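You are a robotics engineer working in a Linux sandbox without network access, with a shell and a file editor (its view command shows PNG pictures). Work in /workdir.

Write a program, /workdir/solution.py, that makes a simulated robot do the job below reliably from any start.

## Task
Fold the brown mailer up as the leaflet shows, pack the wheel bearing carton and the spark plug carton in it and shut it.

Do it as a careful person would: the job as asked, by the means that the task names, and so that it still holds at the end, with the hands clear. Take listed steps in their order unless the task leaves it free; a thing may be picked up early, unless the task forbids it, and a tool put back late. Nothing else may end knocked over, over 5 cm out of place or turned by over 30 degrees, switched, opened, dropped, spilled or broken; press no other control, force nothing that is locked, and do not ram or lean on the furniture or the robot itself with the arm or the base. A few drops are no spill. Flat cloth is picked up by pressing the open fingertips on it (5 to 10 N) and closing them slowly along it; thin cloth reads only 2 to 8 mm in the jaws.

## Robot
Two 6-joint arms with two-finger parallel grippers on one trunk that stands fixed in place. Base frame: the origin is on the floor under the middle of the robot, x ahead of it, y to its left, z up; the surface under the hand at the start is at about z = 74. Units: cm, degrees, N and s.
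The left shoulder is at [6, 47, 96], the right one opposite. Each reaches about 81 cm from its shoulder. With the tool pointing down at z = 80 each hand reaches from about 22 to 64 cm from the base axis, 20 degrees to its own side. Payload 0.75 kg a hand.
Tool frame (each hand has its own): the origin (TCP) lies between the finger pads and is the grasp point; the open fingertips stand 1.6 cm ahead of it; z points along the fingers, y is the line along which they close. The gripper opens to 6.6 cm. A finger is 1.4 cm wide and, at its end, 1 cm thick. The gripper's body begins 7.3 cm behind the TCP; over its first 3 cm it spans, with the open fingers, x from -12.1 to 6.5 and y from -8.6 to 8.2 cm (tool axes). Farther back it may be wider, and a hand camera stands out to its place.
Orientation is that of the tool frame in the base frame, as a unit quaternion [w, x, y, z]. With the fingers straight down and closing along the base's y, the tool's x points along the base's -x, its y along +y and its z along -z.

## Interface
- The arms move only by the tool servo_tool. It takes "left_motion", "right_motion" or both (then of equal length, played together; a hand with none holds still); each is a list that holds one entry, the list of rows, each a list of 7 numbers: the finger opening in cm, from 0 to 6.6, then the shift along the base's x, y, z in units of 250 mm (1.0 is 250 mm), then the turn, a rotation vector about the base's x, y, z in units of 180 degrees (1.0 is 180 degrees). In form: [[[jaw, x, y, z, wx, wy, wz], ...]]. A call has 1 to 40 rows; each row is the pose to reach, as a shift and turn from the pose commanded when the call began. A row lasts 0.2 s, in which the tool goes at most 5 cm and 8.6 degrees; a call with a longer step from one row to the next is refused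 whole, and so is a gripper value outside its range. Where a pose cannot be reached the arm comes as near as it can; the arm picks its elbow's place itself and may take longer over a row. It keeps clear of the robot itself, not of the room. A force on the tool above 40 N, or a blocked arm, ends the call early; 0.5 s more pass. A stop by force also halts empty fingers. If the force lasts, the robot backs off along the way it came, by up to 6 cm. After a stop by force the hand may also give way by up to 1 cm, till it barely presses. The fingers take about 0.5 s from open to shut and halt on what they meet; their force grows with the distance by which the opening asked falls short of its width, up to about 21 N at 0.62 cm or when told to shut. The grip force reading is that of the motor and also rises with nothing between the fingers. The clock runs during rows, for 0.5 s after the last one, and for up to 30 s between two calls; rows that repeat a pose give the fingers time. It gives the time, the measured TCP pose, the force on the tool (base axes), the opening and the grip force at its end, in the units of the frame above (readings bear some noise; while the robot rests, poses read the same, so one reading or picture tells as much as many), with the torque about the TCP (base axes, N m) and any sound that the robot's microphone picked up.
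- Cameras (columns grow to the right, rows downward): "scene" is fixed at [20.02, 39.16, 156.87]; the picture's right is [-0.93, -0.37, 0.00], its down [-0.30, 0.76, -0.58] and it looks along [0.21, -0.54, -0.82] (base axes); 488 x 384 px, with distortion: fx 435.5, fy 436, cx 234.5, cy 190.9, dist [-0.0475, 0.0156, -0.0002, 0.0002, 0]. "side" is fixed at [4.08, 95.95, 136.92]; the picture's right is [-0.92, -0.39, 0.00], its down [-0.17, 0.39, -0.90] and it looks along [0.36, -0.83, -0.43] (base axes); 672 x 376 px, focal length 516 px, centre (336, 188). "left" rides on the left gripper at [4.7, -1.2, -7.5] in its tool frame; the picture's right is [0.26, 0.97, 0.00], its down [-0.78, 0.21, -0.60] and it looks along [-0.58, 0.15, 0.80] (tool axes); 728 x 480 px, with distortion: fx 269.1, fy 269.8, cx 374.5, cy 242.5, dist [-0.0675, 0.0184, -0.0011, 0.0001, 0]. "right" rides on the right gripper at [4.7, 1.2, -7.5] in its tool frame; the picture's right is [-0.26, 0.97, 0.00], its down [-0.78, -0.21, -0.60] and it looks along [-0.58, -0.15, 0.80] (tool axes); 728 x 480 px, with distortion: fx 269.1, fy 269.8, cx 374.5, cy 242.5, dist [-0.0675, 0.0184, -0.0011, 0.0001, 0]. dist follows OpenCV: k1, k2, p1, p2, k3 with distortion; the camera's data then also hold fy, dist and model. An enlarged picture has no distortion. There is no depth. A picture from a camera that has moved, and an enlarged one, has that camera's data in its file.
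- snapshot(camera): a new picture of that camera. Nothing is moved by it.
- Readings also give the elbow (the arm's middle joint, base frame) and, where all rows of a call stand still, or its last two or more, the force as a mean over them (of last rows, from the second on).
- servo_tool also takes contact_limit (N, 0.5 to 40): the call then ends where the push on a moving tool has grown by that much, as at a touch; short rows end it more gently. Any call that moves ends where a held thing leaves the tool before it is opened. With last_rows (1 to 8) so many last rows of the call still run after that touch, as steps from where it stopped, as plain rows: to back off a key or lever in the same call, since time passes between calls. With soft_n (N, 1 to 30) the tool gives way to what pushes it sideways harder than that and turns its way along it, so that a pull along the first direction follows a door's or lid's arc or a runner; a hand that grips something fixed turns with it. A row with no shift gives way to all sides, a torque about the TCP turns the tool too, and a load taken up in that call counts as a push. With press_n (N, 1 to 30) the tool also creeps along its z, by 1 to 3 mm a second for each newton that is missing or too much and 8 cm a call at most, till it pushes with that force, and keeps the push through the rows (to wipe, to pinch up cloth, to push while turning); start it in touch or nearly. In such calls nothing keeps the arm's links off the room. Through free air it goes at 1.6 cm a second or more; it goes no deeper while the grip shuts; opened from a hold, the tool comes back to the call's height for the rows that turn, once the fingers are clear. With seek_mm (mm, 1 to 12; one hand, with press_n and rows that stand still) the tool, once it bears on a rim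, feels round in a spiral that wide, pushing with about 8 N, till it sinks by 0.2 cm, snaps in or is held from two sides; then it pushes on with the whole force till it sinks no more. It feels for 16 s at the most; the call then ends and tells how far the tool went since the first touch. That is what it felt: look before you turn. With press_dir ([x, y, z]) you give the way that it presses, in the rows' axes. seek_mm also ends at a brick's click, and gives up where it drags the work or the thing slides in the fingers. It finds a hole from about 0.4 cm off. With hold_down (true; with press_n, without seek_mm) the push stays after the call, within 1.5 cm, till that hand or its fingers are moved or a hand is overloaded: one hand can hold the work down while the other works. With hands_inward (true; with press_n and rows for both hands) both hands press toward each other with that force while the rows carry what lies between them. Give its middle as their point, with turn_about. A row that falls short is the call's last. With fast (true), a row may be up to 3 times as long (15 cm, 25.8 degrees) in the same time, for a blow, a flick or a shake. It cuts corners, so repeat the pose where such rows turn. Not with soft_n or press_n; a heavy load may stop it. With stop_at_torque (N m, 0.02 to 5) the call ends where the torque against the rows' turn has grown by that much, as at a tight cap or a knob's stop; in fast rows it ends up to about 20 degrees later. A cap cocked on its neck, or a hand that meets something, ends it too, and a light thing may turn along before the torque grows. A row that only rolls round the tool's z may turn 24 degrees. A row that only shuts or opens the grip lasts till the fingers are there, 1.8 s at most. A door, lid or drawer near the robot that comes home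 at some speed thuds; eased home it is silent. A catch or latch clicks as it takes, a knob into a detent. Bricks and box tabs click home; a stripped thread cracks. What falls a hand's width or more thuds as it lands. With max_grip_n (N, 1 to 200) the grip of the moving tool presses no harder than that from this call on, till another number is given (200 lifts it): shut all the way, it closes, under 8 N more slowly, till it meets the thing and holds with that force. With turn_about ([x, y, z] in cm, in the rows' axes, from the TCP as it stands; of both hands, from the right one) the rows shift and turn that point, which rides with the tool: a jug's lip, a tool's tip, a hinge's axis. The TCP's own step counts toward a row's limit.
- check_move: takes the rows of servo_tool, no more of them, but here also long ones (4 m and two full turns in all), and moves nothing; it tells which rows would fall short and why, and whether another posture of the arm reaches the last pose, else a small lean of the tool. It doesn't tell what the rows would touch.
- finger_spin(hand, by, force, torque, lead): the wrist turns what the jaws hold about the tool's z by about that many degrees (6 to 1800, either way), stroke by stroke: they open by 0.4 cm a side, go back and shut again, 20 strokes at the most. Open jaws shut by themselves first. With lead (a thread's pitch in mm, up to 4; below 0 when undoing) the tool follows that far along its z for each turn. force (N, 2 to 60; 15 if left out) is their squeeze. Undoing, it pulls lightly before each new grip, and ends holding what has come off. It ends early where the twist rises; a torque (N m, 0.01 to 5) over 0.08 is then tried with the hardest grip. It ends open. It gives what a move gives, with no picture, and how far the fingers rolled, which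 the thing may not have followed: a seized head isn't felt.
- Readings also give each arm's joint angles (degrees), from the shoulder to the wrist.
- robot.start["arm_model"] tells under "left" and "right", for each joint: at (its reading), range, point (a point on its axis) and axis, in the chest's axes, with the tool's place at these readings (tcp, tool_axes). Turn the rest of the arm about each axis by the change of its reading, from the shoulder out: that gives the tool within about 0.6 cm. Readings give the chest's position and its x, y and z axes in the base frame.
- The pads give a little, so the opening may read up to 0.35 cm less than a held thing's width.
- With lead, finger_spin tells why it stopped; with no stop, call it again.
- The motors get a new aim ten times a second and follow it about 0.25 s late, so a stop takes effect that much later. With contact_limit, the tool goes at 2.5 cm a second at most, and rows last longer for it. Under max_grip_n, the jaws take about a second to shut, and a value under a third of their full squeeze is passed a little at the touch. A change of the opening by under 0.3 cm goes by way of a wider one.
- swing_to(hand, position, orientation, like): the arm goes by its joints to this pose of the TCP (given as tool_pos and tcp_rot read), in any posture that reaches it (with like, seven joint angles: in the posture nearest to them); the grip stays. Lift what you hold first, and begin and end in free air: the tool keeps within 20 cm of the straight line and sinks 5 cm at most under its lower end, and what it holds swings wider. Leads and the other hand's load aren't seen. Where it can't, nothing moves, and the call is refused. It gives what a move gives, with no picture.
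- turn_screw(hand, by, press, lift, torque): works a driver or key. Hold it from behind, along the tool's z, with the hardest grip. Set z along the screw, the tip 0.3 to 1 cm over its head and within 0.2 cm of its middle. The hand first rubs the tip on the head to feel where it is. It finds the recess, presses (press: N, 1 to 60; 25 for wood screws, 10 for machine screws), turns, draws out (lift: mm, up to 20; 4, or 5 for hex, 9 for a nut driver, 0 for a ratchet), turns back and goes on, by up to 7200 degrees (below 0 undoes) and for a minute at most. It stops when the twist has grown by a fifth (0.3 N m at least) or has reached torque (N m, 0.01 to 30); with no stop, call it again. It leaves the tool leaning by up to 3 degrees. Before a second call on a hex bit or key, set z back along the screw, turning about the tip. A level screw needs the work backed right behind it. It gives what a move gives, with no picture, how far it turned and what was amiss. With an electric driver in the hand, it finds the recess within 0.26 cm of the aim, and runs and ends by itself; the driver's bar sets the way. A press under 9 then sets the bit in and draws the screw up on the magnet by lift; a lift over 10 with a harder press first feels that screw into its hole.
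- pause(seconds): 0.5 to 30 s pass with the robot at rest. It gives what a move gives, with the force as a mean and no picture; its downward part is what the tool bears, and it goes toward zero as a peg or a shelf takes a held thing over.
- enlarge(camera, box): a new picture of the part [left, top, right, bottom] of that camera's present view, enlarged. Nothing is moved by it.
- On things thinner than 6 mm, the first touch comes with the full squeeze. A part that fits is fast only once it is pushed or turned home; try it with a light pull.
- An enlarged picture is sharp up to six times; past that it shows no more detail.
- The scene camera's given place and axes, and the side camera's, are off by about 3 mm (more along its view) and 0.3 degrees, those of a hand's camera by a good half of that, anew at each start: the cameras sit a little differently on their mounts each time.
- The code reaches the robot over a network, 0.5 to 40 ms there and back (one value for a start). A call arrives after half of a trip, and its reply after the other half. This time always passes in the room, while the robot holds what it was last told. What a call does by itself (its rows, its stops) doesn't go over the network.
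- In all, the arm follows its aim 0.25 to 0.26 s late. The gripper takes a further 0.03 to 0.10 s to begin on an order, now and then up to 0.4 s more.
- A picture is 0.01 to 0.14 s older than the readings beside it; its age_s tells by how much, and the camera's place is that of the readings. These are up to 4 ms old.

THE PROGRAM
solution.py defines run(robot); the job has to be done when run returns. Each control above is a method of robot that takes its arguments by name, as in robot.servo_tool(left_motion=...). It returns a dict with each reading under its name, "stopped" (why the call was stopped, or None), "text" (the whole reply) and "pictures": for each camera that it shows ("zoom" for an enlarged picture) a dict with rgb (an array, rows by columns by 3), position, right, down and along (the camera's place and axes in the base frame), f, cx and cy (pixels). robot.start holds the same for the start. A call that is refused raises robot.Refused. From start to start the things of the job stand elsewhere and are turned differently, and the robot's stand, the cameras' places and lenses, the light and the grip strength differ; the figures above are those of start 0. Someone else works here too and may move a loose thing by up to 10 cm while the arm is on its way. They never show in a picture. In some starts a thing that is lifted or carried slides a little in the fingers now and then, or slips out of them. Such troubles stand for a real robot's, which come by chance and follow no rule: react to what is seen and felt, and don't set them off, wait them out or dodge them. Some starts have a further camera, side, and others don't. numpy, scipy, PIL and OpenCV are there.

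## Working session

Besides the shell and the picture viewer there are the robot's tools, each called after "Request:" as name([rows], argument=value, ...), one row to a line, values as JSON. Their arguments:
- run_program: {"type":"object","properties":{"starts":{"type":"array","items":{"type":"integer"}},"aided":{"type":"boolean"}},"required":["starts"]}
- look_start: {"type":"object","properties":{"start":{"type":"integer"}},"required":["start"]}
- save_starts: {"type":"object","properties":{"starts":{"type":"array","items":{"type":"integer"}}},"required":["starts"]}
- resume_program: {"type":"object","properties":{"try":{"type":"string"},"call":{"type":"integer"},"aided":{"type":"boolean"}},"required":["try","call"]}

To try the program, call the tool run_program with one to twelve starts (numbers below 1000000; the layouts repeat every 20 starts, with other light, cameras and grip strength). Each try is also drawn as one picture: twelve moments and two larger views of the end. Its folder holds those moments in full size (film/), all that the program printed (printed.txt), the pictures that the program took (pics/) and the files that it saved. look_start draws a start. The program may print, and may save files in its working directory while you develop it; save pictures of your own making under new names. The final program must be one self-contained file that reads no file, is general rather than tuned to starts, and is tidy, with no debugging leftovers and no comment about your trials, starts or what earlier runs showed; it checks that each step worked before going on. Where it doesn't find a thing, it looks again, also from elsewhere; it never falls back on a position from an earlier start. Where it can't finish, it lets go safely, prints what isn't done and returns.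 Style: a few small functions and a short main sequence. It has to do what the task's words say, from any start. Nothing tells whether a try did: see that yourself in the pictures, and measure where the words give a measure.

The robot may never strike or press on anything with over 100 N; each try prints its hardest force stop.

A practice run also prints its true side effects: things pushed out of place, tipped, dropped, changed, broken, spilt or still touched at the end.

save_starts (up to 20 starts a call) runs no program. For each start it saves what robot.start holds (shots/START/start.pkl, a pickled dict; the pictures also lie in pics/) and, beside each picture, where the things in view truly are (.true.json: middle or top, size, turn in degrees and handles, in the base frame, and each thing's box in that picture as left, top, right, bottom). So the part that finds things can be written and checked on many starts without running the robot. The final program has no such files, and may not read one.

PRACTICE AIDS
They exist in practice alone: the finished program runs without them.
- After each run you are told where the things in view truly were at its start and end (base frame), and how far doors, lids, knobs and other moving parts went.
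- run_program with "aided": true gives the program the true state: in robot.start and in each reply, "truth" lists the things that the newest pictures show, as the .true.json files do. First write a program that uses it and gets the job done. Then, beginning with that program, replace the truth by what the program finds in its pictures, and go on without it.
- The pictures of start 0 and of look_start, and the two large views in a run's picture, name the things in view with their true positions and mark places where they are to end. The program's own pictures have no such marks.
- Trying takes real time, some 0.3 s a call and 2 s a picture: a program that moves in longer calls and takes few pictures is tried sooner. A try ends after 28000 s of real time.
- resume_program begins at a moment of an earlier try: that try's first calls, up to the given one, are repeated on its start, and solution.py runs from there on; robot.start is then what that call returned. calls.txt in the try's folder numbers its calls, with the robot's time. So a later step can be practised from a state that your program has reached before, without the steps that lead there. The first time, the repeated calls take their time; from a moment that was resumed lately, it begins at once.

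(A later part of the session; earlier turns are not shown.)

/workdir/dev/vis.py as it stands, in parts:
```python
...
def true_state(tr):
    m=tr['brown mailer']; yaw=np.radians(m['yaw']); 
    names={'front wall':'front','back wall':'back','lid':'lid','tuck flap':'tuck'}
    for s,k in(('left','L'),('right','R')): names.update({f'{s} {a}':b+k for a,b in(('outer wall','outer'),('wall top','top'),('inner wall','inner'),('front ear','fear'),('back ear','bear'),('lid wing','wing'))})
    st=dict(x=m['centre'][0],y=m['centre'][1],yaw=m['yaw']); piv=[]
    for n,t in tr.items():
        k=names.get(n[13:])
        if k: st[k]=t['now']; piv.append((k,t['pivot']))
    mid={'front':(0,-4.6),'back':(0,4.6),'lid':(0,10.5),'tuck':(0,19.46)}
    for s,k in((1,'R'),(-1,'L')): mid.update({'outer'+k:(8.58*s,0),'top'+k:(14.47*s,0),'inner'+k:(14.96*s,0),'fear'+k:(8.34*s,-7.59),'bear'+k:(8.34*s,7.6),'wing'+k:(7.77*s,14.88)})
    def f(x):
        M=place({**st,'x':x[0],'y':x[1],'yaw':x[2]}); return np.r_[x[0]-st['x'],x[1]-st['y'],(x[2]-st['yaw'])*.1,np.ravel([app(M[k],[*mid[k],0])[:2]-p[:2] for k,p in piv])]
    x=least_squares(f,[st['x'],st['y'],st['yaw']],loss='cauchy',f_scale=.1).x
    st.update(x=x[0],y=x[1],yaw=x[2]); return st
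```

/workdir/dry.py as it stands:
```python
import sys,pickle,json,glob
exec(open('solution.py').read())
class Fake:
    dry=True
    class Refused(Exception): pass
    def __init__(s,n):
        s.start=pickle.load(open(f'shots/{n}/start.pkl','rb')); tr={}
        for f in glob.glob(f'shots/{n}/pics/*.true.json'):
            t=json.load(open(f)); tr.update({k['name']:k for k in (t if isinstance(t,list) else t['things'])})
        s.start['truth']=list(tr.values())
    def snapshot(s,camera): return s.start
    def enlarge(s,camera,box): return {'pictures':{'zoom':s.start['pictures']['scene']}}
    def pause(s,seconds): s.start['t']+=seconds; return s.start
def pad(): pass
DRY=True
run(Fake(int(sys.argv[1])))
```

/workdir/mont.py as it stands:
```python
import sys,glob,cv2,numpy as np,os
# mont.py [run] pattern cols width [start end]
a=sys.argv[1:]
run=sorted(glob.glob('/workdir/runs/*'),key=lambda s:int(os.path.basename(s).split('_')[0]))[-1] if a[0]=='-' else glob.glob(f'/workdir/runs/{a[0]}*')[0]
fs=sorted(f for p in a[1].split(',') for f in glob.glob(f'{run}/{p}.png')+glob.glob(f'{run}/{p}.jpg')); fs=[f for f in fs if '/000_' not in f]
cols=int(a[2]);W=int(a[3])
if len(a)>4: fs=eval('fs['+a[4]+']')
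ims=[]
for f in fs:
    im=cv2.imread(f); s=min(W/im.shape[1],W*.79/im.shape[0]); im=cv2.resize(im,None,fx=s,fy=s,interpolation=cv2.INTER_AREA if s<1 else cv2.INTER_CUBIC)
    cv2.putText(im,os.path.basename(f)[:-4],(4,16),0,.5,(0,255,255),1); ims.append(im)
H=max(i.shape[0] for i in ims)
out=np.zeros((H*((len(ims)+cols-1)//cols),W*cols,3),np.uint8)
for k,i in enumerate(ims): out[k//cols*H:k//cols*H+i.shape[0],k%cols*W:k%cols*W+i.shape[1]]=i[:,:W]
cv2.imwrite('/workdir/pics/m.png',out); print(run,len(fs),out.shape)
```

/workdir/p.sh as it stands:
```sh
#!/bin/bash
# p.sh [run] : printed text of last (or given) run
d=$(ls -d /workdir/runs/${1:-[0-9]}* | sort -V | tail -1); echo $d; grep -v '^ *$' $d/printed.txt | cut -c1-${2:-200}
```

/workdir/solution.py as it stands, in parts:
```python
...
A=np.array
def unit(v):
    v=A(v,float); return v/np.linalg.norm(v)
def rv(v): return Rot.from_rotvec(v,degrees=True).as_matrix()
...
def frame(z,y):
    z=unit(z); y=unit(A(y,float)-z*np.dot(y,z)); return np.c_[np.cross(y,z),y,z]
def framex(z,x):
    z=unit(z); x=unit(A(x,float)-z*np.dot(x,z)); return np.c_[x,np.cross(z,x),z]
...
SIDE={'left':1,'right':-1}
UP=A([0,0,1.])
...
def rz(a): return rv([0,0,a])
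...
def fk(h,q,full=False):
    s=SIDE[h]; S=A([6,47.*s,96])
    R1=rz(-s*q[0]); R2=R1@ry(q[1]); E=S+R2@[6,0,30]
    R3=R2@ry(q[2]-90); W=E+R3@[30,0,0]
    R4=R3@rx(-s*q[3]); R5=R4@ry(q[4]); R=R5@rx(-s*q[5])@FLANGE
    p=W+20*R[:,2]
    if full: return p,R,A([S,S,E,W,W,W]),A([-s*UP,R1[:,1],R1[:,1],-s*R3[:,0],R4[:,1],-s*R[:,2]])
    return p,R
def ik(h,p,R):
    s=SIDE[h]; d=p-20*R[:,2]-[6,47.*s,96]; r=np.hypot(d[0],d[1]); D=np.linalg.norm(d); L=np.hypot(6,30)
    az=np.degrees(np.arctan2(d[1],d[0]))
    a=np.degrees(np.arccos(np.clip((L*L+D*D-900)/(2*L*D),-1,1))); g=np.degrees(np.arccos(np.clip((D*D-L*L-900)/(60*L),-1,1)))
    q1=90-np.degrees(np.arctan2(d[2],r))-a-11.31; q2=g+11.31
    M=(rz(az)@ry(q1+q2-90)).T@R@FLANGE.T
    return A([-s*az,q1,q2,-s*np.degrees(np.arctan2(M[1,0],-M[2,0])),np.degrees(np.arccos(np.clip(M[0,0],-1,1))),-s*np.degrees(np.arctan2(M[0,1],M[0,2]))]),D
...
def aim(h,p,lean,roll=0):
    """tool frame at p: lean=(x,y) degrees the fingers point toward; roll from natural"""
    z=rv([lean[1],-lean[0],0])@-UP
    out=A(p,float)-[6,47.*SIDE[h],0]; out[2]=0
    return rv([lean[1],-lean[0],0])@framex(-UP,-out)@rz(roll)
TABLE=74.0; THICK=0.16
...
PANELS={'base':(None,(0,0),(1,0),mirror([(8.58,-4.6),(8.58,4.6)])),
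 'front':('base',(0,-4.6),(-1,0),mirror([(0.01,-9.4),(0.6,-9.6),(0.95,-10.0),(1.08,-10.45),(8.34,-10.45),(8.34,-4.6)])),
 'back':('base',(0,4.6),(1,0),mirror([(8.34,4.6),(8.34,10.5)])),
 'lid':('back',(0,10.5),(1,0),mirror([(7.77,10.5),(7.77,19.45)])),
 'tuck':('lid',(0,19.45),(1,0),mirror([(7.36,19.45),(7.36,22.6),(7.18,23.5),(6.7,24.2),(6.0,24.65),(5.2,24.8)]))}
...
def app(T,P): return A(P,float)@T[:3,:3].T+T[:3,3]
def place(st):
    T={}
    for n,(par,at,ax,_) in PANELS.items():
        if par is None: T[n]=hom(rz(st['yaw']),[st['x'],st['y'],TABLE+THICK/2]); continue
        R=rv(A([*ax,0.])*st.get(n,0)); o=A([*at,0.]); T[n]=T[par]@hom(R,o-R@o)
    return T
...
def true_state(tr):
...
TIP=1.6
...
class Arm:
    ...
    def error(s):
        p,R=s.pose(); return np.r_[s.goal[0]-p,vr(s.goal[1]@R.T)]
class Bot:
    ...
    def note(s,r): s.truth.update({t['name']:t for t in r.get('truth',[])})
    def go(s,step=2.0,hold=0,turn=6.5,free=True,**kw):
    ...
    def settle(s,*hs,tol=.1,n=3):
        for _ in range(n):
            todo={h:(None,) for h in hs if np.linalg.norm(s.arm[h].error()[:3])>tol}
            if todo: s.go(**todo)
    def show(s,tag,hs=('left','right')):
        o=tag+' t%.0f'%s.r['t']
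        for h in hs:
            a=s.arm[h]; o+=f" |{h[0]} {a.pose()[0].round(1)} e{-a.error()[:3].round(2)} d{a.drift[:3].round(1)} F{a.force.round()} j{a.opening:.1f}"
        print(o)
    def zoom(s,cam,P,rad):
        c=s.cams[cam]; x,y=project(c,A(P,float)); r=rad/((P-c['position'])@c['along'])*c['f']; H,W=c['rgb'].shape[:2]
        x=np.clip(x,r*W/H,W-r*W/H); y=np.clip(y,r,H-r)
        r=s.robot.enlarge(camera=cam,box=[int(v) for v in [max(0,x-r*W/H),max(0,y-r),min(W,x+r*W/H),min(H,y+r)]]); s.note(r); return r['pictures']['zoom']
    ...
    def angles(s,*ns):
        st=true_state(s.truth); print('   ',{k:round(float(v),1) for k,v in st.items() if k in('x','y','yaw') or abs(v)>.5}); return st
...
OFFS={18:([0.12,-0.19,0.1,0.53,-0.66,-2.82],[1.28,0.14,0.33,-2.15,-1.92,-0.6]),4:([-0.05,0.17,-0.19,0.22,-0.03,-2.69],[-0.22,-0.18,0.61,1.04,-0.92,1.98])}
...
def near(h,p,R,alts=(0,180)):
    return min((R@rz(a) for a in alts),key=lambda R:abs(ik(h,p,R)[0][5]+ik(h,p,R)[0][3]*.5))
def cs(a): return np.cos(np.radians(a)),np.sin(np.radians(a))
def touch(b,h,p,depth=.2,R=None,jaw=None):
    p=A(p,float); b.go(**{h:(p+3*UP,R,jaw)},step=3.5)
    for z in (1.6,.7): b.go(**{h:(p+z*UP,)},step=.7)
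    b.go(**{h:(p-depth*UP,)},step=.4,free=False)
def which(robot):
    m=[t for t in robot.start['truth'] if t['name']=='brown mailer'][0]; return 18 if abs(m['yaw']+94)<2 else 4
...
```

View /workdir/pics/m.png

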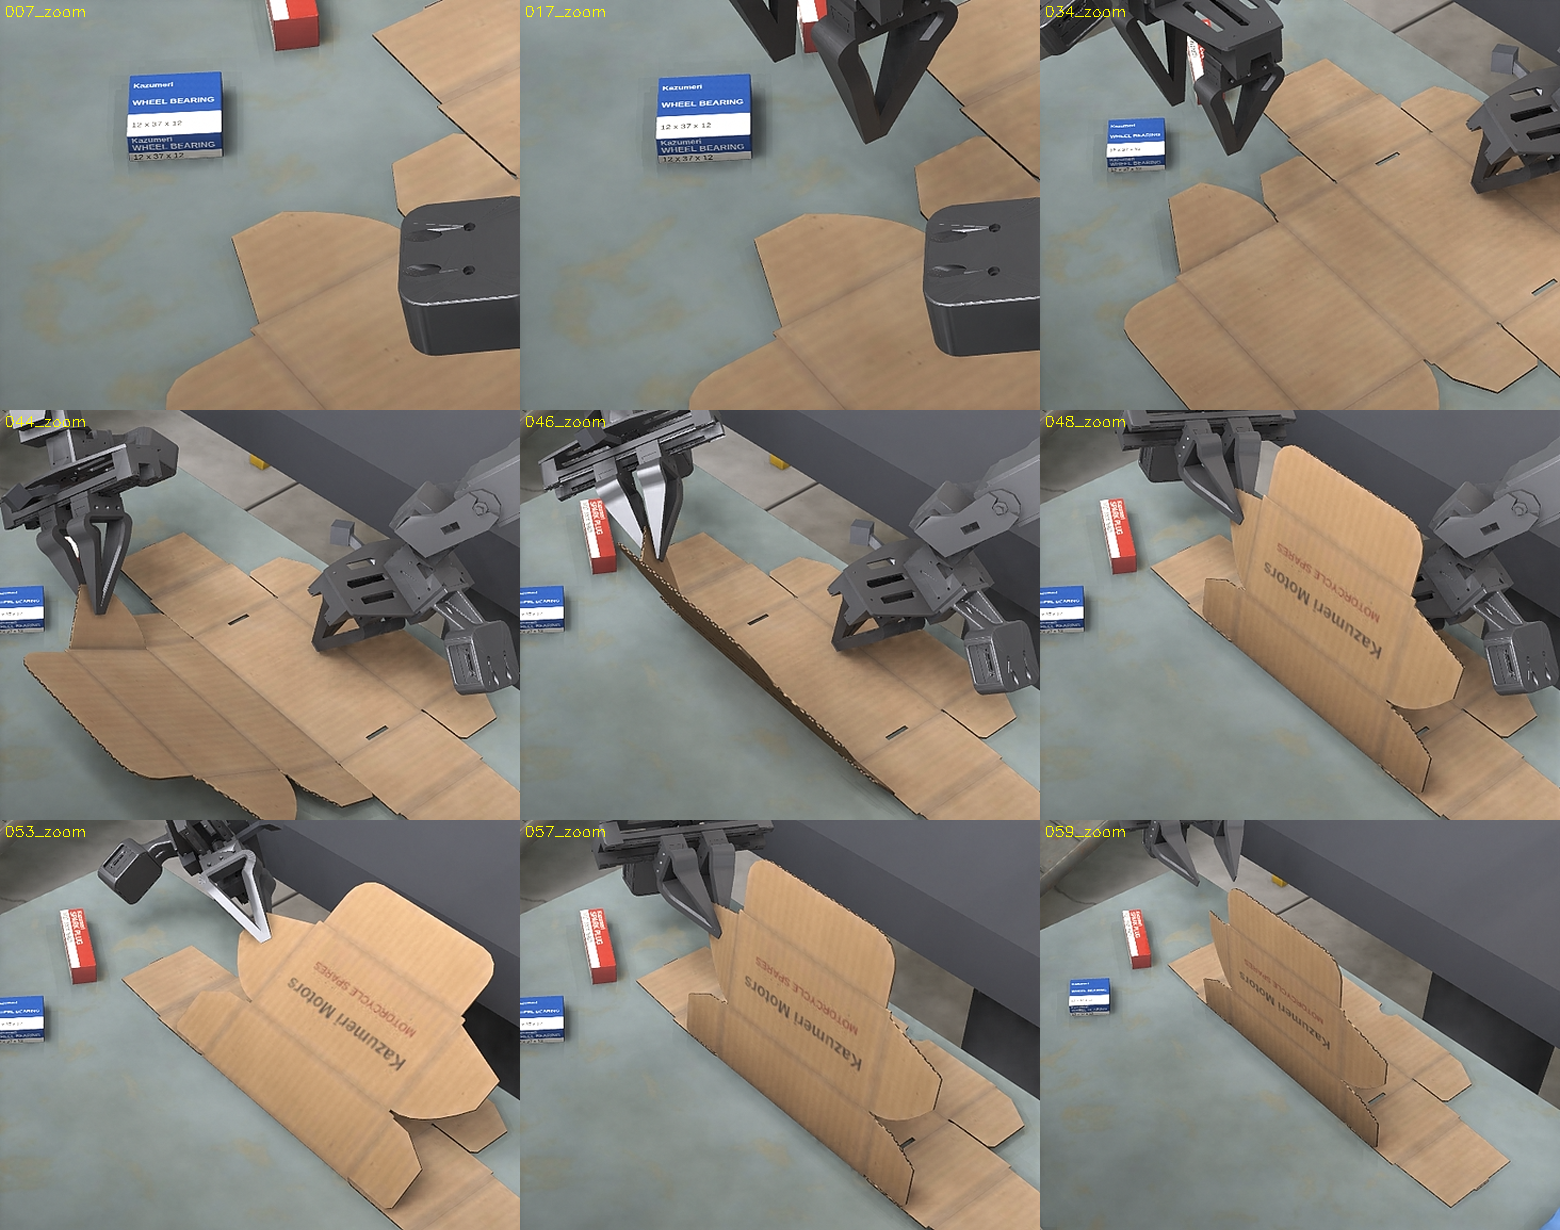

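```bash
cd /workdir && head -20 runs/027_start18/calls.txt | cut -c1-200; ls runs/027_start18
cat > dev/y.py <<'EOF'
class Fail(Exception): pass
class Box:
    def __init__(s,b): s.b=b; s.st=true_state(b.truth) if 'brown mailer' in b.truth else {}
    def look(s,tag='',z=True,rad=20,cam='scene',at=(0,3,4)):
        if z: s.b.zoom(cam,s.at(*at),rad)
        if not DRY: print(tag,'t%.0f'%s.b.r['t'],end=''); s.st=s.b.angles()
        else: print(tag)
        return s.st
    def peek(s,tag='',**kw):
        st=s.st; s.b.show(tag); r=s.look('',**kw); s.st=st; return r
    def expect(s,**kw):
        if DRY: s.st.update(kw); s.b.ghost=s.st
    def at(s,u,v,z=0): return app(place(s.st)['base'],[u,v,z-THICK/2])
    def dir(s,*d): return rz(s.st['yaw'])@unit(d)
    def on(s,panel,**kw): return place({**s.st,**kw})[panel]
def low(R,jaw=0): return .6*abs(R[2,0])+(.9+jaw/2)*abs(R[2,1])
def outward(h,p,lean):
    d=unit([p[0]-6,p[1]-47*SIDE[h]]); return aim(h,p,d*lean)
def lift(b,*hs,to=5):
    w={h:(A([*p[:2],TABLE+to]),) for h in hs if (p:=b.arm[h].goal[0])[2]<TABLE+to}
    if w: b.go(**w,step=3)
def hold(b,m,h,u,v,R=None,depth=.7,lean=15,over=5):
    p=m.at(u,v,.16); R=outward(h,p,lean) if R is None else R
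    move(b,h,p+4*UP,R,0,over); touch(b,h,p+low(R)*UP,depth,R,0)
def move(b,h,p,R,jaw,over=0):
    lift(b,h,to=over); up=A([*p[:2],max(p[2],TABLE+over)])
    b.go(**{h:[(*w,jaw) for w in swing(b,h,up,R)]+[(p,R,jaw)]},step=3.5,turn=8)
def swing(b,h,p,R):
    p0,R0=b.arm[h].goal; q0,q1=(ik(h,x-TIP*r[:,2],r)[0] for x,r in((p0,R0),(p,R))); n=int(np.abs(q1-q0).max()/25)+1
    return [(p0+(p-p0)*t,fk(h,q0+(q1-q0)*t)[1]) for t in np.arange(1,n+1)/n]
def wait(b,s): b.r=b.robot.pause(seconds=s); b.note(b.r)
class Count:
    def __init__(s,r,n): s.r=r; s.n=n; s.start=r.start
    def __getattr__(s,k):
        def f(**kw): s.n+=1; return getattr(s.r,k)(**kw)
        return f
def run(robot):
    b=Bot(robot); m=Box(b); first=0
    if RESUME:
        import base64; d=pickle.loads(base64.b64decode(RESUME))
        for h,a in b.arm.items(): a.__dict__.update(d['arm'][h])
        b.truth=d['truth']; m.st=d['st']; b.cams=d['cams']; first=d['next']; b.robot=Count(robot,d['n']); m.expect()
    else:
        for a,o in zip(b.arm.values(),OFFS[which(robot)]): a.off=A(o); a.goal=a.pose()
        b.robot=Count(robot,0)
    try:
        for i,(f,*args) in list(enumerate(STEPS))[first:]:
            print('=====',f.__name__,args); f(b,m,*args)
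            if not DRY:
                cams={k:{**c,'rgb':np.zeros(c['rgb'].shape[:2]+(0,),np.uint8)} for k,c in b.cams.items()}
                pickle.dump(dict(arm={h:a.__dict__ for h,a in b.arm.items()},truth=b.truth,st=m.st,cams=cams,next=i+1,n=b.robot.n),open(f'mark{i}.pkl','wb')); print('MARK',i,'call',b.robot.n)
    except Fail as e: print('FAILED',e)
    pad()
RESUME=None
EOF
cat > dev/steps.py <<'EOF'
HOME=(36.5,0.,-90.)
def align(b,m):
    for _ in range(8):
        st=m.st; turn=(HOME[2]-st['yaw']+180)%360-180
        if abs(turn)<3 and np.hypot(st['x']-HOME[0],st['y']-HOME[1])<.8: return
        turn/=np.ceil(abs(turn)/50); c0=m.at(0,3.5,.16); c1=A([HOME[0]+3.5,HOME[1],c0[2]])
        def track(uv): return [c0+(c1-c0)*t+rz(turn*t)@(m.at(*uv,.16)-c0) for t in np.linspace(0,1,7)]
        spots=[(s*u,v) for s in(-1,1) for u,v in((12.5,0),(17.5,0),(6,-7.5),(5.5,16),(4,22))]
        def cost(pair):
            l,r=(A(track(p)) for p in pair)
            far=max(np.hypot(l[:,0]-6,l[:,1]-47).max(),np.hypot(r[:,0]-6,r[:,1]+47).max())
            return max(0,24-(l-r)[:,1].min())+max(0,far-60)+max(0,27-min(l[:,0].min(),r[:,0].min()))+.01*np.abs(l+r-2*c1)[3].sum()+.01*np.linalg.norm(l-r,axis=1)[0]
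        pair=min(((p,q) for p in spots for q in spots),key=cost)
        way={h:[(p+low(R:=outward(h,p,10))*UP,R,0) for p in track(uv)] for h,uv in zip(SIDE,pair)}
        at=lambda z,i=0:{h:(w[i][0]+z*UP,*w[i][1:]) for h,w in way.items()}
        b.go(**at(4),step=3.5); b.go(**at(1),step=.7); b.go(**at(-1.1),step=.5,free=False)
        b.go(**{h:[(p-1.1*UP,R,j) for p,R,j in w] for h,w in way.items()},step=.8,free=False); b.show('dragged')
        b.go(**at(4,-1),step=1.5); m.expect(x=(c1-3.5*rz(turn)@m.dir(0,1,0))[0],y=(c1-3.5*rz(turn)@m.dir(0,1,0))[1],yaw=st['yaw']+turn); m.look('aligned')
    raise Fail('align')
def hook(b,m,h,name,edge,end,goal,over=5,dwell=0):
    _,at,ax,_=PANELS[name]; a=b.arm[h]
    for pre in (.8,.9,.7,1.1):
        b.zoom('scene',m.at(*edge),12); m.look('',False)
        T=m.on(name); out=m.dir(-ax[1],ax[0],0); L=(A(edge)-at)@[-ax[1],ax[0]]; O=app(T,[*edge,0])-L*out; O[2]=TABLE; j=5.0
        R0=near(h,O,frame(-UP,out))
        def pose(t,r,tilt,j,dz=0):
            R=rv(np.cross(UP,out)*tilt)@R0; c,s=cs(tilt); y=c*out-s*UP; c,s=cs(t)
            return O+(r*c+.08*s)*out+(r*s+dz-.08*min(c,0))*UP-y*j/2,R,j
        arc=lambda ts:[pose(t,L-pre,3+min(t,abs(90-t))*.25,j) for t in ts]
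        p,R,_=pose(0,L+.9,3,6.6); move(b,h,p+3*UP,R,6.6,over); touch(b,h,p,.15,R,6.6); b.show('down',[h])
        b.go(**{h:[pose(0,L-pre,3,j,-.15)]*2},step=.5,free=False); b.show('in g%.1f'%a.grip,[h])
        top=min(end,85); b.go(**{h:arc([2,5,9,*np.arange(15,top,10),top])},step=.5,free=False); m.look('hooked',False)
        if end>top and (goal(m.st) or DRY):
            b.go(**{h:arc([*np.arange(top+5,end,10),end])},step=.6,free=False); m.look('over',False); wait(b,dwell); b.go(**{h:arc([110,90])},step=1)
        p,R,_=pose(top*.6 if end==top else 75,L+1.5,3,j); b.go(**{h:[(p,R),(p+4*UP,R,6.6)]}); m.look('let go',False)
        if goal(m.st) or DRY: return True
    raise Fail(name)
def front(b,m):
    hold(b,m,'left',0,17.5,lean=25)
    hook(b,m,'right','front',(3,-10.45),135,lambda st:st['front']>25,dwell=25); m.expect(front=88)
    b.go(right=(m.at(12,0,14),)); m.look('front')
def back(b,m):
    hold(b,m,'left',-10,15.5)
    hook(b,m,'right','wingR',(12.82,15.8),85,lambda st:st['wingR']>25,over=10); m.expect(wingR=40)
    hold(b,m,'left',-1.5,-.5,framex(m.dir(.2,.3,-1),m.dir(.4,1,0)),over=10); m.look(at=(5,11,3),rad=14)
    def grip(back,w,d=0,j=.2):
        c,s=cs(np.interp(back,(10,100),(0,26)))
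        T=m.on('wingR',back=back,wingR=w,lid=0); z=T[:3,:3]@[-c,-s,0]
        return app(T,[10.2,15.3,0])-z*d,framex(z,T[:3,:3]@[0,1,0]),j
    w1=45; p,R,_=grip(0,w1,5,3); move(b,'right',p,R,3,10)
    b.go(right=grip(0,w1,0,3),step=1); b.settle('right'); b.go(right=grip(0,w1),free=False)
    way=lambda t,j=.2:grip(t,np.interp(t,(0,30,140),(w1,w1,-12)),j=j)
    m.expect(back=95,wingR=15); b.go(right=[way(t) for t in range(5,101,5)],free=False)
    if m.peek('100',at=(3,3,5),rad=16)['back']<80: raise Fail('back')
    b.go(right=way(100,0),free=False)
    p=b.arm['left'].goal[0]; b.go(left=[(p+m.dir(-.2,-.2,1)*7,),(m.at(-24,-5,12),)]); b.ghost=None
    b.go(right=[way(t,0) for t in range(105,136,5)],free=False); m.peek('top',at=(3,3,5),rad=16)
    wait(b,25)
    b.go(right=[grip(t,-12,j=0) for t in (130,120,110,100,88)],free=False); m.peek('back',z=False)
    p,R,_=grip(88,-12); b.go(right=[(p,R,4),(p-6*R[:,2],R,4)]); m.expect(back=88,wingR=0); m.look('free')
def hand_of(s): return 'right' if s>0 else 'left'
def clamp(b,m,s):
    """hand of side s pinches the front wall"""
    h=hand_of(s); c,n=cs(28); R=framex(m.dir(-s*n,0,-c),m.dir(-s,0,0)); T=m.on('front'); p=app(T,[s*4.5,-8.5,0])
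    move(b,h,p+5*UP,R,3,10); b.go(**{h:(p,)},step=1); b.settle(h); b.go(**{h:[(p,R,0),(m.at(s*4.5,-4.6,3.8),)]},free=False); b.show('clamp g%.1f'%b.arm[h].grip)
def unclamp(b,m,s):
    h=hand_of(s); p,R=b.arm[h].goal; b.go(**{h:[(p,R,3),(p+7*UP,R,3)]})
def ear(b,m,s,f,top=130):
    h=hand_of(s); name=('bear' if f>0 else 'fear')+('R' if s>0 else 'L')
    def pose(t,r=3,z=2.3):
        az=np.interp(t,(30,110),(0,35 if f>0 else 22)); c,n=cs(az); R=framex(m.dir(-s*c,n,-1),-UP)
        c,n=cs(t); e=m.dir(s*c,-f*n,0); N=m.dir(s*n,f*c,0)
        return m.at(s*8.34,f*4.6,z)+r*e+N*(.08+.5*abs(N@R[:,0])+.9*abs(N@R[:,1])),R,0
    p,R,_=pose(-25); move(b,h,p+m.dir(s,0,1)*6,R,0,8); b.go(**{h:(p,)},step=1.5)
    b.go(**{h:[pose(t) for t in (*range(-10,top,20),top)]},step=.6,free=False); m.peek(name,at=(s*8,0,4),rad=12); wait(b,15)
    b.go(**{h:[pose(100),(m.at(s*16,0,7),pose(100)[1])]}); m.expect(**{name:80}); m.look(name,z=False)
def ears(b,m,s):
    clamp(b,m,-s); m.look('clamped',at=(s*8,0,4),rad=12)
    for f in(1,-1): ear(b,m,s,f)
def side(b,m,s):
    h=hand_of(s); k='R' if s>0 else 'L'
    hook(b,m,h,'inner'+k,(s*20.62,-2.5),70,lambda st:st['inner'+k]+st['top'+k]+st['outer'+k]>20,over=9)
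    def pose(u,z,tilt,j,v=-1.5):
        c,n=cs(tilt); y=m.dir(s*c,0,-n); R=rv(m.dir(12,0,0)*12)@framex(m.dir(-s*n,0,-c),m.dir(0,1,0))
        return m.at(s*u,v,z)+y*j/2,R,j
    p,R,_=pose(23,1.5,10,0); move(b,h,p+5*UP,R,0,9); b.go(**{h:(p,)},step=1.5)
    look=lambda t:m.peek(t,at=(s*8,0,5),rad=11)
    b.go(**{h:[pose(*w) for w in((21,1.7,10,0),(18,4,15,0),(14,7,25,0))]},step=.6,free=False); look('rising')
    b.go(**{h:[pose(*w) for w in((10.5,9,30,0),(8,9.3,30,0))]},step=.6,free=False); look('up')
    b.go(**{h:[pose(*w) for w in((7,9,30,1.5),(6.3,8.5,30,3),(5.6,7.8,30,4.5),(5,7,30,4.5))]},step=.6,free=False); look('over')
    b.go(**{h:[pose(*w) for w in((4.4,5.4,15,4.5),(4.25,4,0,4.5))]},step=.5,free=False); look('down')
    b.go(**{h:[pose(*w) for w in((4.75,3.4,0,4),(5.25,3,0,3.5),(5.75,2.6,0,3),(6.25,2.3,0,2.5),(7.2,2.3,0,1.5))]},step=.5,free=False); look('in')
    b.go(**{h:[pose(8.33,2.3,0,0)]*3},step=.5,free=False); print(b.r['text'][-300:]); look('pinched')
    p,R,_=pose(8.33,2.3,0,0); b.go(**{h:[(p,R,3),(p-7*R[:,2],R,3)]}); look('left')
STEPS=[(align,),(front,),(back,),(ears,1),(side,1)]
EOF
cat > mk.sh <<'EOF'
#!/bin/bash
# mk.sh [run mark]
cd /workdir; (for f in base kin vis col mot x y steps; do cat dev/$f.py; done
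if [ -n "$1" ]; then echo "RESUME='$(base64 -w0 $(ls -d runs/$1*)/mark$2.pkl)'"; python3 -c "
import pickle,sys;print('call',pickle.load(open('$(ls -d runs/$1*)/mark$2.pkl','rb'))['n'],file=sys.stderr)"; fi) > solution.py; python3 -m py_compile solution.py
EOF
./mk.sh && python3 dry.py 18 | cut -c1-170 | grep -v "^down\|^in g"
```

```text
1 2.9 s servo_tool
2 3.7 s servo_tool
3 5.0 s servo_tool
4 6.2 s servo_tool
5 7.8 s servo_tool
6 7.8 s enlarge
7 10.0 s servo_tool
8 11.4 s servo_tool
9 12.5 s servo_tool
10 13.9 s servo_tool
11 15.2 s servo_tool
12 20.0 s servo_tool
13 21.4 s servo_tool
14 21.5 s enlarge
15 22.7 s servo_tool
16 24.1 s servo_tool
17 25.2 s servo_tool
18 26.6 s servo_tool
19 28.1 s servo_tool
20 32.6 s servo_tool
calls.txt
film
film.png
pics
printed.txt
solution.py
===== align []
dragged t7 |l [36.5 12.5 73.2] e[-0.  0.  0.] d[-0.1  0.1  1.3] F[-0.  0. -0.] j0.0 |r [ 36.5 -12.5  73.2] e[-0. -0.  0.] d[0.1 0.  0.8] F[-1. -0. -0.] j0.0
aligned
===== front []

hooked
over
let go
front
===== back []

   !! {'rD': -0.8, 'rJ2': -2.5}
hooked
let go

100 t104 |l [36.   1.5 73.7] e[-0.  0.  0.] d[-0.1  0.1  1.3] F[-0.  0. -0.] j0.0 |r [ 38.9 -10.2  84.6] e[-0. -0.  0.] d[0.1 0.  0.8] F[-1. -0. -0.] j0.2

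   !! {'llid': 0.8}
top t110 |l [31.5 24.  86. ] e[-0.  0.  0.] d[-0.1  0.1  1.3] F[-0.  0. -0.] j0.0 |r [ 33.8 -10.2  81.9] e[-0. -0.  0.] d[0.1 0.  0.8] F[-1. -0. -0.] j0.0

back t138 |l [31.5 24.  86. ] e[-0.  0.  0.] d[-0.1  0.1  1.3] F[-0.  0. -0.] j0.0 |r [ 42.  -10.1  84.8] e[-0. -0.  0.] d[0.1 0.  0.8] F[-1. -0. -0.] j0.0

free
===== ears [1]
clamp g0.1 t151 |l [31.9  4.5 77.8] e[-0.  0.  0.] d[-0.1  0.1  1.3] F[-0.  0. -0.] j0.0 |r [ 43.2 -15.6  87. ] e[-0. -0.  0.] d[0.1 0.  0.8] F[-1. -0. -0.] j4.0
clamped
   !! {'rJ5': 1.0}
bearR t163 |l [31.9  4.5 77.8] e[-0.  0.  0.] d[-0.1  0.1  1.3] F[-0.  0. -0.] j0.0 |r [38.5 -6.8 76.3] e[-0. -0.  0.] d[0.1 0.  0.8] F[-1. -0. -0.] j0.0

bearR
fearR t187 |l [31.9  4.5 77.8] e[-0.  0.  0.] d[-0.1  0.1  1.3] F[-0.  0. -0.] j0.0 |r [34.9 -7.2 76.3] e[-0. -0.  0.] d[0.1 0.  0.8] F[-1. -0. -0.] j0.0

fearR
===== side [1]

hooked
let goTraceback (most recent call last):
  File "/workdir/dry.py", line 16, in <module>
    run(Fake(int(sys.argv[1])))
    ~~~^^^^^^^^^^^^^^^^^^^^^^^^
  File "<string>", line 356, in run
  File "<string>", line 444, in side
  File "<string>", line 398, in hook
  File "<string>", line 444, in <lambda>
KeyError: 'outerR'
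```

```bash
cd /workdir && sed -i 's/3+min(t,abs(90-t))\*.25/3+min(t,50)*.25/; s/p,R,_=pose(top\*.6 if end==top else 75,L+1.5,3,j)/p,R,_=pose(top*.6 if end==top else 75,L+1.5,12,j)/' dev/steps.py && sed -i "s/st=dict(x=m\['centre'\]\[0\],y=m\['centre'\]\[1\],yaw=m\['yaw'\]); piv=\[\]/st=dict(dict.fromkeys(list(PANELS)[1:],0.),x=m['centre'][0],y=m['centre'][1],yaw=m['yaw']); piv=[]/" dev/vis.py && ./mk.sh && python3 dry.py 18 | cut -c1-100 | grep -v "^down t\|^in g\|^$"
```

```text
===== align []
dragged t7 |l [36.5 12.5 73.2] e[-0.  0.  0.] d[-0.1  0.1  1.3] F[-0.  0. -0.] j0.0 |r [ 36.5 -12.5 
aligned
===== front []
hooked
over
let go
front
===== back []
hooked
let go
100 t104 |l [36.   1.5 73.7] e[-0.  0.  0.] d[-0.1  0.1  1.3] F[-0.  0. -0.] j0.0 |r [ 38.9 -10.2  8
   !! {'llid': 0.8}
top t110 |l [31.5 24.  86. ] e[-0.  0.  0.] d[-0.1  0.1  1.3] F[-0.  0. -0.] j0.0 |r [ 33.8 -10.2  8
back t137 |l [31.5 24.  86. ] e[-0.  0.  0.] d[-0.1  0.1  1.3] F[-0.  0. -0.] j0.0 |r [ 42.  -10.1  
free
===== ears [1]
clamp g0.1 t151 |l [31.9  4.5 77.8] e[-0.  0.  0.] d[-0.1  0.1  1.3] F[-0.  0. -0.] j0.0 |r [ 43.2 -
clamped
   !! {'rJ5': 1.0}
bearR t163 |l [31.9  4.5 77.8] e[-0.  0.  0.] d[-0.1  0.1  1.3] F[-0.  0. -0.] j0.0 |r [38.5 -6.8 76
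bearR
fearR t187 |l [31.9  4.5 77.8] e[-0.  0.  0.] d[-0.1  0.1  1.3] F[-0.  0. -0.] j0.0 |r [34.9 -7.2 76
fearR
===== side [1]
hooked
let go
rising t230 |l [31.9  4.5 77.8] e[-0.  0.  0.] d[-0.1  0.1  1.3] F[-0.  0. -0.] j0.0 |r [ 35. -14.  
   !! {'rJ7': 0.2}
up t233 |l [31.9  4.5 77.8] e[-0.  0.  0.] d[-0.1  0.1  1.3] F[-0.  0. -0.] j0.0 |r [35.  -8.  83.3]
   !! {'rJ7': 0.5}
over t235 |l [31.9  4.5 77.8] e[-0.  0.  0.] d[-0.1  0.1  1.3] F[-0.  0. -0.] j0.0 |r [35.  -6.9 79.
in t239 |l [31.9  4.5 77.8] e[-0.  0.  0.] d[-0.1  0.1  1.3] F[-0.  0. -0.] j0.0 |r [35.  -8.  76.3]
t_force: [-0.7, -0.4, -0.2]
right_torque: [0.03, 0.0, -0.04]
right_opening: 6.59
right_finger_force: 0.1
right_joint angles: [21.6, 11.7, 0.0, 88.5, 0.1, 80.5, 21.4]
right_elbow: [17.07, -42.55, 124.26]
chest position: [-0.0, 0.0, 96.0]
chest axes: [[1.0, 0.0, 0.0], [0.0, 1.0, 0.0], [0.0, 0.0, 1.0]]
pinched t240 |l [31.9  4.5 77.8] e[-0.  0.  0.] d[-0.1  0.1  1.3] F[-0.  0. -0.] j0.0 |r [35.  -8.3 
left t241 |l [31.9  4.5 77.8] e[-0.  0.  0.] d[-0.1  0.1  1.3] F[-0.  0. -0.] j0.0 |r [33.5 -8.3 83.
```

```bash
cd /workdir && sed -i 's/(14,7,25,0)/(14,7,20,0)/; s/((10.5,9,30,0),(8,9.3,30,0))/((10.5,9,22,0),(8,9.3,22,0))/; s/((7,9,30,1.5),(6.3,8.5,30,3),(5.6,7.8,30,4.5),(5,7,30,4.5))/((7,9,24,1.5),(6.3,8.5,25,3),(5.4,7.6,26,4.5),(4.8,6.8,26,4.5))/' dev/steps.py && ./mk.sh && python3 dry.py 18 | grep '!!\|REACH'
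```

```text
   !! {'llid': 0.8}
   !! {'rJ5': 1.0}
```

Request:
run_program(starts=[18], aided=true)

```text
start 18: the program ran to its end; ended at 76 s after 49 calls; force stops 0; side effects: mailer lid is still touched; picture: runs/028_start18/film.png
truly, at the start (base frame, cm): brown mailer middle [33.3, -0.6, 74.1], turned -94.0 degrees; wheel bearing carton middle [47.2, -22.3, 74.8], turned 144.0 degrees; brown mailer inside top [33.7, -0.6, 74.2], turned -94.0 degrees; spark plug carton middle [37.2, -27.0, 75.0], turned 60.0 degrees; brown mailer back wall middle [40.8, -1.1, 74.1], turned to -0.0 degrees (shut 90.0, open 0.0); brown mailer left outer wall middle [34.0, 10.9, 74.1], turned to -0.0 degrees (shut 90.0, open 0.0); brown mailer left back ear middle [41.3, 9.2, 74.1], turned to 0.0 degrees (shut 90.0, open 0.0); brown mailer right inner wall middle [32.1, -18.4, 74.1], turned to -0.0 degrees (shut 90.0, open 0.0); brown mailer front wall middle [25.8, -0.1, 74.1], turned to 0.0 degrees (shut 90.0, open 0.0); brown mailer left wall top middle [34.2, 14.1, 74.1], turned to -0.0 degrees (shut 90.0, open 0.0); brown mailer left front ear middle [26.6, 10.2, 74.1], turned to -0.0 degrees (shut 90.0, open 0.0); brown mailer right wall top middle [32.3, -15.3, 74.1], turned to -0.0 degrees (shut 90.0, open 0.0); brown mailer right lid wing middle [47.6, -11.5, 74.1], turned to 0.0 degrees (shut 90.0, open 0.0); brown mailer left inner wall middle [34.4, 17.2, 74.1], turned to -0.0 degrees (shut 90.0, open 0.0); brown mailer lid middle [48.2, -1.6, 74.1], turned to -0.0 degrees (shut 90.0, open 0.0); brown mailer right back ear middle [39.9, -11.4, 74.1], turned to 0.0 degrees (shut 90.0, open 0.0)
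truly, at the end (base frame, cm): brown mailer middle [36.9, -0.3, 74.1], turned -91.0 degrees; wheel bearing carton middle [47.2, -22.3, 74.8], turned 144.0 degrees; brown mailer inside top [37.3, -0.3, 74.2], turned -91.0 degrees; spark plug carton middle [37.2, -27.0, 75.0], turned 60.0 degrees; brown mailer lid middle [51.9, -0.6, 74.1], turned to 0.0 degrees (shut 90.0, open 0.0); brown mailer tuck flap middle [59.0, -0.7, 74.1], turned to 0.1 degrees (shut 90.0, open 0.0); brown mailer back wall middle [44.5, -0.4, 74.1], turned to -0.1 degrees (shut 90.0, open 0.0); brown mailer left lid wing middle [52.1, 9.4, 74.1], turned to 0.1 degrees (shut 90.0, open 0.0); brown mailer right lid wing middle [51.7, -10.5, 74.1], turned to 0.1 degrees (shut 90.0, open 0.0); brown mailer left back ear middle [44.4, 9.9, 74.1], turned to 0.1 degrees (shut 90.0, open 0.0); brown mailer front wall middle [29.4, -0.2, 74.1], turned to 0.1 degrees (shut 90.0, open 0.0); brown mailer right back ear middle [44.1, -10.8, 74.1], turned to 0.0 degrees (shut 90.0, open 0.0); brown mailer right front ear middle [29.4, -10.5, 74.1], turned to 0.0 degrees (shut 90.0, open 0.0); brown mailer right outer wall middle [36.7, -11.9, 74.1], turned to -0.0 degrees (shut 90.0, open 0.0); brown mailer right wall top middle [36.6, -15.0, 74.1], turned to 1.0 degrees (shut 90.0, open 0.0); brown mailer left front ear middle [29.7, 10.1, 74.1], turned to 0.0 degrees (shut 90.0, open 0.0)
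truly, parts that move: brown mailer back wall turns from 90 (shut) to 0 (open) degrees: -0 at the start, -0.1 to -0 on the way, -0.1 at the end; brown mailer left outer wall turns from 90 (shut) to 0 (open) degrees: -0 at the start, -0.1 to -0 on the way, -0 at the end; brown mailer left back ear turns from 90 (shut) to 0 (open) degrees: 0 at the start, 0 to 0.1 on the way, 0.1 at the end; brown mailer right inner wall turns from 90 (shut) to 0 (open) degrees: -0 at the start, -0 to -0 on the way, -0 at the end; brown mailer front wall turns from 90 (shut) to 0 (open) degrees: 0 at the start, 0 to 0.2 on the way, 0.1 at the end; brown mailer left wall top turns from 90 (shut) to 0 (open) degrees: -0 at the start, -0 to 1.1 on the way, 1.1 at the end; brown mailer left front ear turns from 90 (shut) to 0 (open) degrees: -0 at the start, -0 to -0 on the way, 0 at the end; brown mailer right wall top turns from 90 (shut) to 0 (open) degrees: -0 at the start, -0 to 1.1 on the way, 1 at the end
: -90.9}
let go t76    {'topR': 1.0, 'topL': 1.1, 'x': 36.9, 'y': -0.3, 'yaw': -90.9}
FAILED front
```

```bash
cd /workdir; ./p.sh "" 220; python3 mont.py - 'pics/*' 4 400
```

```text
/workdir/runs/028_start18
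===== align []
dragged t10 |l [36.5 11.9 74.3] e[ 0.04 -0.57  1.13] d[-1.1  0.7 -1.8] F[-13.  12.  19.] j0.0 |r [ 36.5 -12.2  74.1] e[-0.03  0.26  0.97] d[-1.1 -0.9 -2.1] F[-18. -15.  21.] j0.0
aligned t11    {'topR': 1.1, 'topL': 1.1, 'x': 36.3, 'y': -0.2, 'yaw': -90.8}
MARK 0 call 6
===== front []
 t19    {'topR': 1.1, 'topL': 1.1, 'x': 36.3, 'y': -0.3, 'yaw': -90.9}
down t26 |r [28.2 -3.3 74.1] e[-0.05 -0.12  0.11] d[-0.6 -1.2 -2. ] F[ 5.  6. 14.] j6.6
in g2.3 t28 |r [28.5 -3.  74.1] e[-0.65  0.16  0.1 ] d[-0.8 -0.1 -0.8] F[-12. -15.   7.] j5.1
hooked t32    {'topR': 1.1, 'topL': 1.1, 'x': 36.6, 'y': -0.4, 'yaw': -91.0}
let go t34    {'topR': 1.1, 'topL': 1.1, 'x': 36.6, 'y': -0.4, 'yaw': -91.0}
 t34    {'topR': 1.1, 'topL': 1.1, 'x': 36.6, 'y': -0.4, 'yaw': -91.0}
down t40 |r [28.5 -3.3 74.2] e[ 0.   -0.08  0.15] d[-0.2 -0.5 -0.9] F[ 0. -1.  9.] j6.6
in g2.6 t42 |r [28.7 -3.2 74.1] e[-0.77  0.02  0.08] d[-0.9 -0.2 -0.8] F[-14. -18.   8.] j5.1
hooked t47    {'topR': 1.0, 'topL': 1.1, 'x': 36.7, 'y': -0.3, 'yaw': -91.0}
let go t48    {'topR': 1.0, 'topL': 1.1, 'x': 36.7, 'y': -0.3, 'yaw': -91.0}
 t48    {'topR': 1.0, 'topL': 1.1, 'x': 36.7, 'y': -0.3, 'yaw': -91.0}
down t54 |r [28.5 -3.3 74.1] e[-0.1  -0.17  0.1 ] d[-0.2 -0.4 -1. ] F[ -4. -11.  10.] j6.6
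in g1.8 t56 |r [28.8 -3.1 74.1] e[-0.62  0.08  0.09] d[-0.7 -0.1 -0.7] F[-12. -15.   7.] j5.0
hooked t60    {'topR': 1.0, 'topL': 1.1, 'x': 36.7, 'y': -0.3, 'yaw': -91.0}
let go t62    {'topR': 1.0, 'topL': 1.1, 'x': 36.7, 'y': -0.3, 'yaw': -91.0}
 t62    {'topR': 1.0, 'topL': 1.1, 'x': 36.7, 'y': -0.3, 'yaw': -91.0}
down t68 |r [28.6 -3.2 74.2] e[0.   0.04 0.13] d[-0.2 -0.3 -0.8] F[1. 0. 8.] j6.6
in g3.3 t70 |r [28.8 -3.1 74.1] e[-0.98  0.12  0.09] d[-1.1 -0.1 -0.7] F[-15. -17.   7.] j5.1
hooked t74    {'topR': 1.0, 'topL': 1.1, 'x': 36.9, 'y': -0.3, 'yaw': -90.9}
let go t76    {'topR': 1.0, 'topL': 1.1, 'x': 36.9, 'y': -0.3, 'yaw': -90.9}
FAILED front
/workdir/runs/028_start18 5 (632, 1600, 3)
```

```bash
cd /workdir && cat > dev/t1.py <<'EOF'
def trial(b,m,h,name,edge,pre=.8,tilt=3,step=.5,yaw=0,dz=-.15,j=5.,ts=(2,5,9,12),lean=0):
    _,at,ax,_=PANELS[name]; a=b.arm[h]; m.look('',False); x0=m.at(0,0)
    T=m.on(name); out=m.dir(-ax[1],ax[0],0); L=(A(edge)-at)@[-ax[1],ax[0]]; O=app(T,[*edge,0])-L*out; O[2]=TABLE
    R=rv(out*lean)@rv(np.cross(UP,out)*tilt)@rz(yaw)@near(h,O,frame(-UP,out)); y=R[:,1]*np.sign(R[:,1]@out)
    def pose(t,r,j,dz=0):
        c,s=cs(t); return O+(r*c+.08*s)*out+(r*s+dz+.5*abs(R[2,0]))*UP-y*j/2,R,j
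    p,R,_=pose(0,L+.9,6.6); b.go(**{h:(p+1.6*UP,R,6.6)}); b.go(**{h:(p+.7*UP,)},step=.7); b.go(**{h:(p+dz*UP,)},step=.4,free=False)
    b.go(**{h:[pose(0,L-pre,j,dz)]*2},step=.5,free=False); e=-a.error()[:3]; g=a.grip; tau=a.tau; s1=true_state(b.truth)
    b.go(**{h:[pose(t,L-pre,j) for t in ts]},step=step,free=False); s2=true_state(b.truth)
    print(f'pre{pre} tilt{tilt} step{step} yaw{yaw} dz{dz} j{j} ts{ts} lean{lean}: e{e} g{g:.1f} tau{tau.round(1)} a{s1[name]:.1f} -> {s2[name]:.1f} back{s2["back"]:.1f} e{-a.error()[:3]} shift{A([s1["x"],s1["y"]])-x0[:2]}')
    p,R,_=pose(8,L+1,j); q=pose(0,L-1.5,j)[0]; b.go(**{h:[(p,),(p+1.5*UP,),(q+2*UP,),(q-.1*UP,),(q+2*UP,)]},step=1)
def exp(b,m):
    for group in ([dict(),dict(pre=1.5),dict(step=2,ts=(12,)),dict(tilt=0),dict(tilt=-5)],[dict(pre=1.5,step=2,ts=(12,)),dict(yaw=20),dict(dz=-.6),dict(dz=0.05),dict(pre=2.2)]):
        hold(b,m,'left',1.5,17.5,lean=25,depth=1.1); p=m.at(3,-8,4); move(b,'right',p,near('right',p,frame(-UP,m.dir(0,1,0))),6.6,4); m.look(at=(3,-8,0),rad=12)
        for kw in group: trial(b,m,'right','front',(3,-10.45),**kw)
STEPS=[(align,),(exp,)]
EOF
cat > mk.sh <<'EOF'
#!/bin/bash
# [X=extra] mk.sh [run mark]
cd /workdir; (for f in base kin vis col mot x y steps $X; do cat dev/$f.py; done
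if [ -n "$1" ]; then echo "RESUME='$(base64 -w0 $(ls -d runs/$1*)/mark$2.pkl)'"; python3 -c "
import pickle,sys;print('call',pickle.load(open('$(ls -d runs/$1*)/mark$2.pkl','rb'))['n'],file=sys.stderr)"; fi) > solution.py; python3 -m py_compile solution.py
EOF
X=t1 ./mk.sh 028 0; head -8 runs/028*/calls.txt; python3 dry.py 18 | cut -c1-100 | tail -5
```

```text
1 3.7 s servo_tool
2 5.5 s servo_tool
3 7.2 s servo_tool
4 9.5 s servo_tool
5 10.8 s servo_tool
6 10.9 s enlarge
7 11.7 s servo_tool
8 14.3 s servo_tool
pre0.8 tilt3 step0.5 yaw0 dz0.05 j5.0 ts(2, 5, 9, 12) lean0: e[-0. -0.  0.] g23.9 tau[-0.4  3.   2.5
   !! {'rplat': 0.8}

pre2.2 tilt3 step0.5 yaw0 dz-0.15 j5.0 ts(2, 5, 9, 12) lean0: e[-0. -0.  0.] g23.9 tau[-0.4  3.   2.
   !! {'rplat': 0.8}call 6
```

Request:
resume_program(try="028_start18", call=6, aided=true)

```text
start 18: the program ran to its end; ended at 129 s after 77 calls; force stops 0; side effects: none; picture: runs/029_start18/film.png
truly, at the start (base frame, cm): brown mailer middle [33.3, -0.6, 74.1], turned -94.0 degrees; wheel bearing carton middle [47.2, -22.3, 74.8], turned 144.0 degrees; brown mailer inside top [33.7, -0.6, 74.2], turned -94.0 degrees; spark plug carton middle [37.2, -27.0, 75.0], turned 60.0 degrees; brown mailer back wall middle [40.8, -1.1, 74.1], turned to -0.0 degrees (shut 90.0, open 0.0); brown mailer left outer wall middle [34.0, 10.9, 74.1], turned to -0.0 degrees (shut 90.0, open 0.0); brown mailer left back ear middle [41.3, 9.2, 74.1], turned to 0.0 degrees (shut 90.0, open 0.0); brown mailer right inner wall middle [32.1, -18.4, 74.1], turned to -0.0 degrees (shut 90.0, open 0.0); brown mailer front wall middle [25.8, -0.1, 74.1], turned to 0.0 degrees (shut 90.0, open 0.0); brown mailer left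 wall top middle [34.2, 14.1, 74.1], turned to -0.0 degrees (shut 90.0, open 0.0); brown mailer left front ear middle [26.6, 10.2, 74.1], turned to -0.0 degrees (shut 90.0, open 0.0); brown mailer right wall top middle [32.3, -15.3, 74.1], turned to -0.0 degrees (shut 90.0, open 0.0); brown mailer right lid wing middle [47.6, -11.5, 74.1], turned to 0.0 degrees (shut 90.0, open 0.0); brown mailer left inner wall middle [34.4, 17.2, 74.1], turned to -0.0 degrees (shut 90.0, open 0.0); brown mailer lid middle [48.2, -1.6, 74.1], turned to -0.0 degrees (shut 90.0, open 0.0); brown mailer right back ear middle [39.9, -11.4, 74.1], turned to 0.0 degrees (shut 90.0, open 0.0)
truly, at the end (base frame, cm): brown mailer middle [41.3, -0.5, 74.1], turned -88.0 degrees; wheel bearing carton middle [47.6, -22.4, 74.8], turned 143.0 degrees; brown mailer inside top [41.7, -0.5, 74.2], turned -88.0 degrees; spark plug carton middle [37.2, -27.0, 75.0], turned 60.0 degrees; brown mailer lid middle [56.2, -0.1, 74.1], turned to 0.0 degrees (shut 90.0, open 0.0); brown mailer front wall middle [33.8, -0.8, 74.1], turned to -0.0 degrees (shut 90.0, open 0.0); brown mailer back wall middle [48.8, -0.3, 74.1], turned to 0.0 degrees (shut 90.0, open 0.0); brown mailer right front ear middle [34.2, -11.1, 74.1], turned to 0.1 degrees (shut 90.0, open 0.0); brown mailer right lid wing middle [56.6, -10.0, 74.1], turned to 0.1 degrees (shut 90.0, open 0.0); brown mailer tuck flap middle [63.4, 0.1, 74.1], turned to 0.2 degrees (shut 90.0, open 0.0); brown mailer right back ear middle [48.9, -10.6, 74.1], turned to 0.1 degrees (shut 90.0, open 0.0); brown mailer left lid wing middle [56.0, 9.8, 74.1], turned to 0.2 degrees (shut 90.0, open 0.0); brown mailer left back ear middle [48.3, 10.0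, 74.1], turned to 0.1 degrees (shut 90.0, open 0.0); brown mailer right outer wall middle [41.6, -12.1, 74.1], turned to 0.1 degrees (shut 90.0, open 0.0); brown mailer left front ear middle [33.6, 9.6, 74.1], turned to 0.1 degrees (shut 90.0, open 0.0); brown mailer right wall top middle [41.7, -15.3, 74.1], turned to 0.5 degrees (shut 90.0, open 0.0)
truly, parts that move: brown mailer back wall turns from 90 (shut) to 0 (open) degrees: -0 at the start, -0.1 to 1.8 on the way, 0 at the end; brown mailer left outer wall turns from 90 (shut) to 0 (open) degrees: -0 at the start, -0.1 to -0 on the way, -0 at the end; brown mailer left back ear turns from 90 (shut) to 0 (open) degrees: 0 at the start, 0 to 0.1 on the way, 0.1 at the end; brown mailer right inner wall turns from 90 (shut) to 0 (open) degrees: -0 at the start, -0 to -0 on the way, -0 at the end; brown mailer front wall turns from 90 (shut) to 0 (open) degrees: 0 at the start, -0.1 to 0.2 on the way, -0 at the end; brown mailer left wall top turns from 90 (shut) to 0 (open) degrees: -0 at the start, -0 to 1 on the way, 1 at the end; brown mailer left front ear turns from 90 (shut) to 0 (open) degrees: -0 at the start, -0 to 0.1 on the way, 0.1 at the end; brown mailer right wall top turns from 90 (shut) to 0 (open) degrees: -0 at the start, -0 to 1.1 on the way, 0.5 at the end
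  1.7  0.1 -0.1 -0.1] a-0.0 -> -0.0 back0.0 e[-0.05  0.06  0.11] shift[ 0.9  -0.08]
MARK 1 call 83
```

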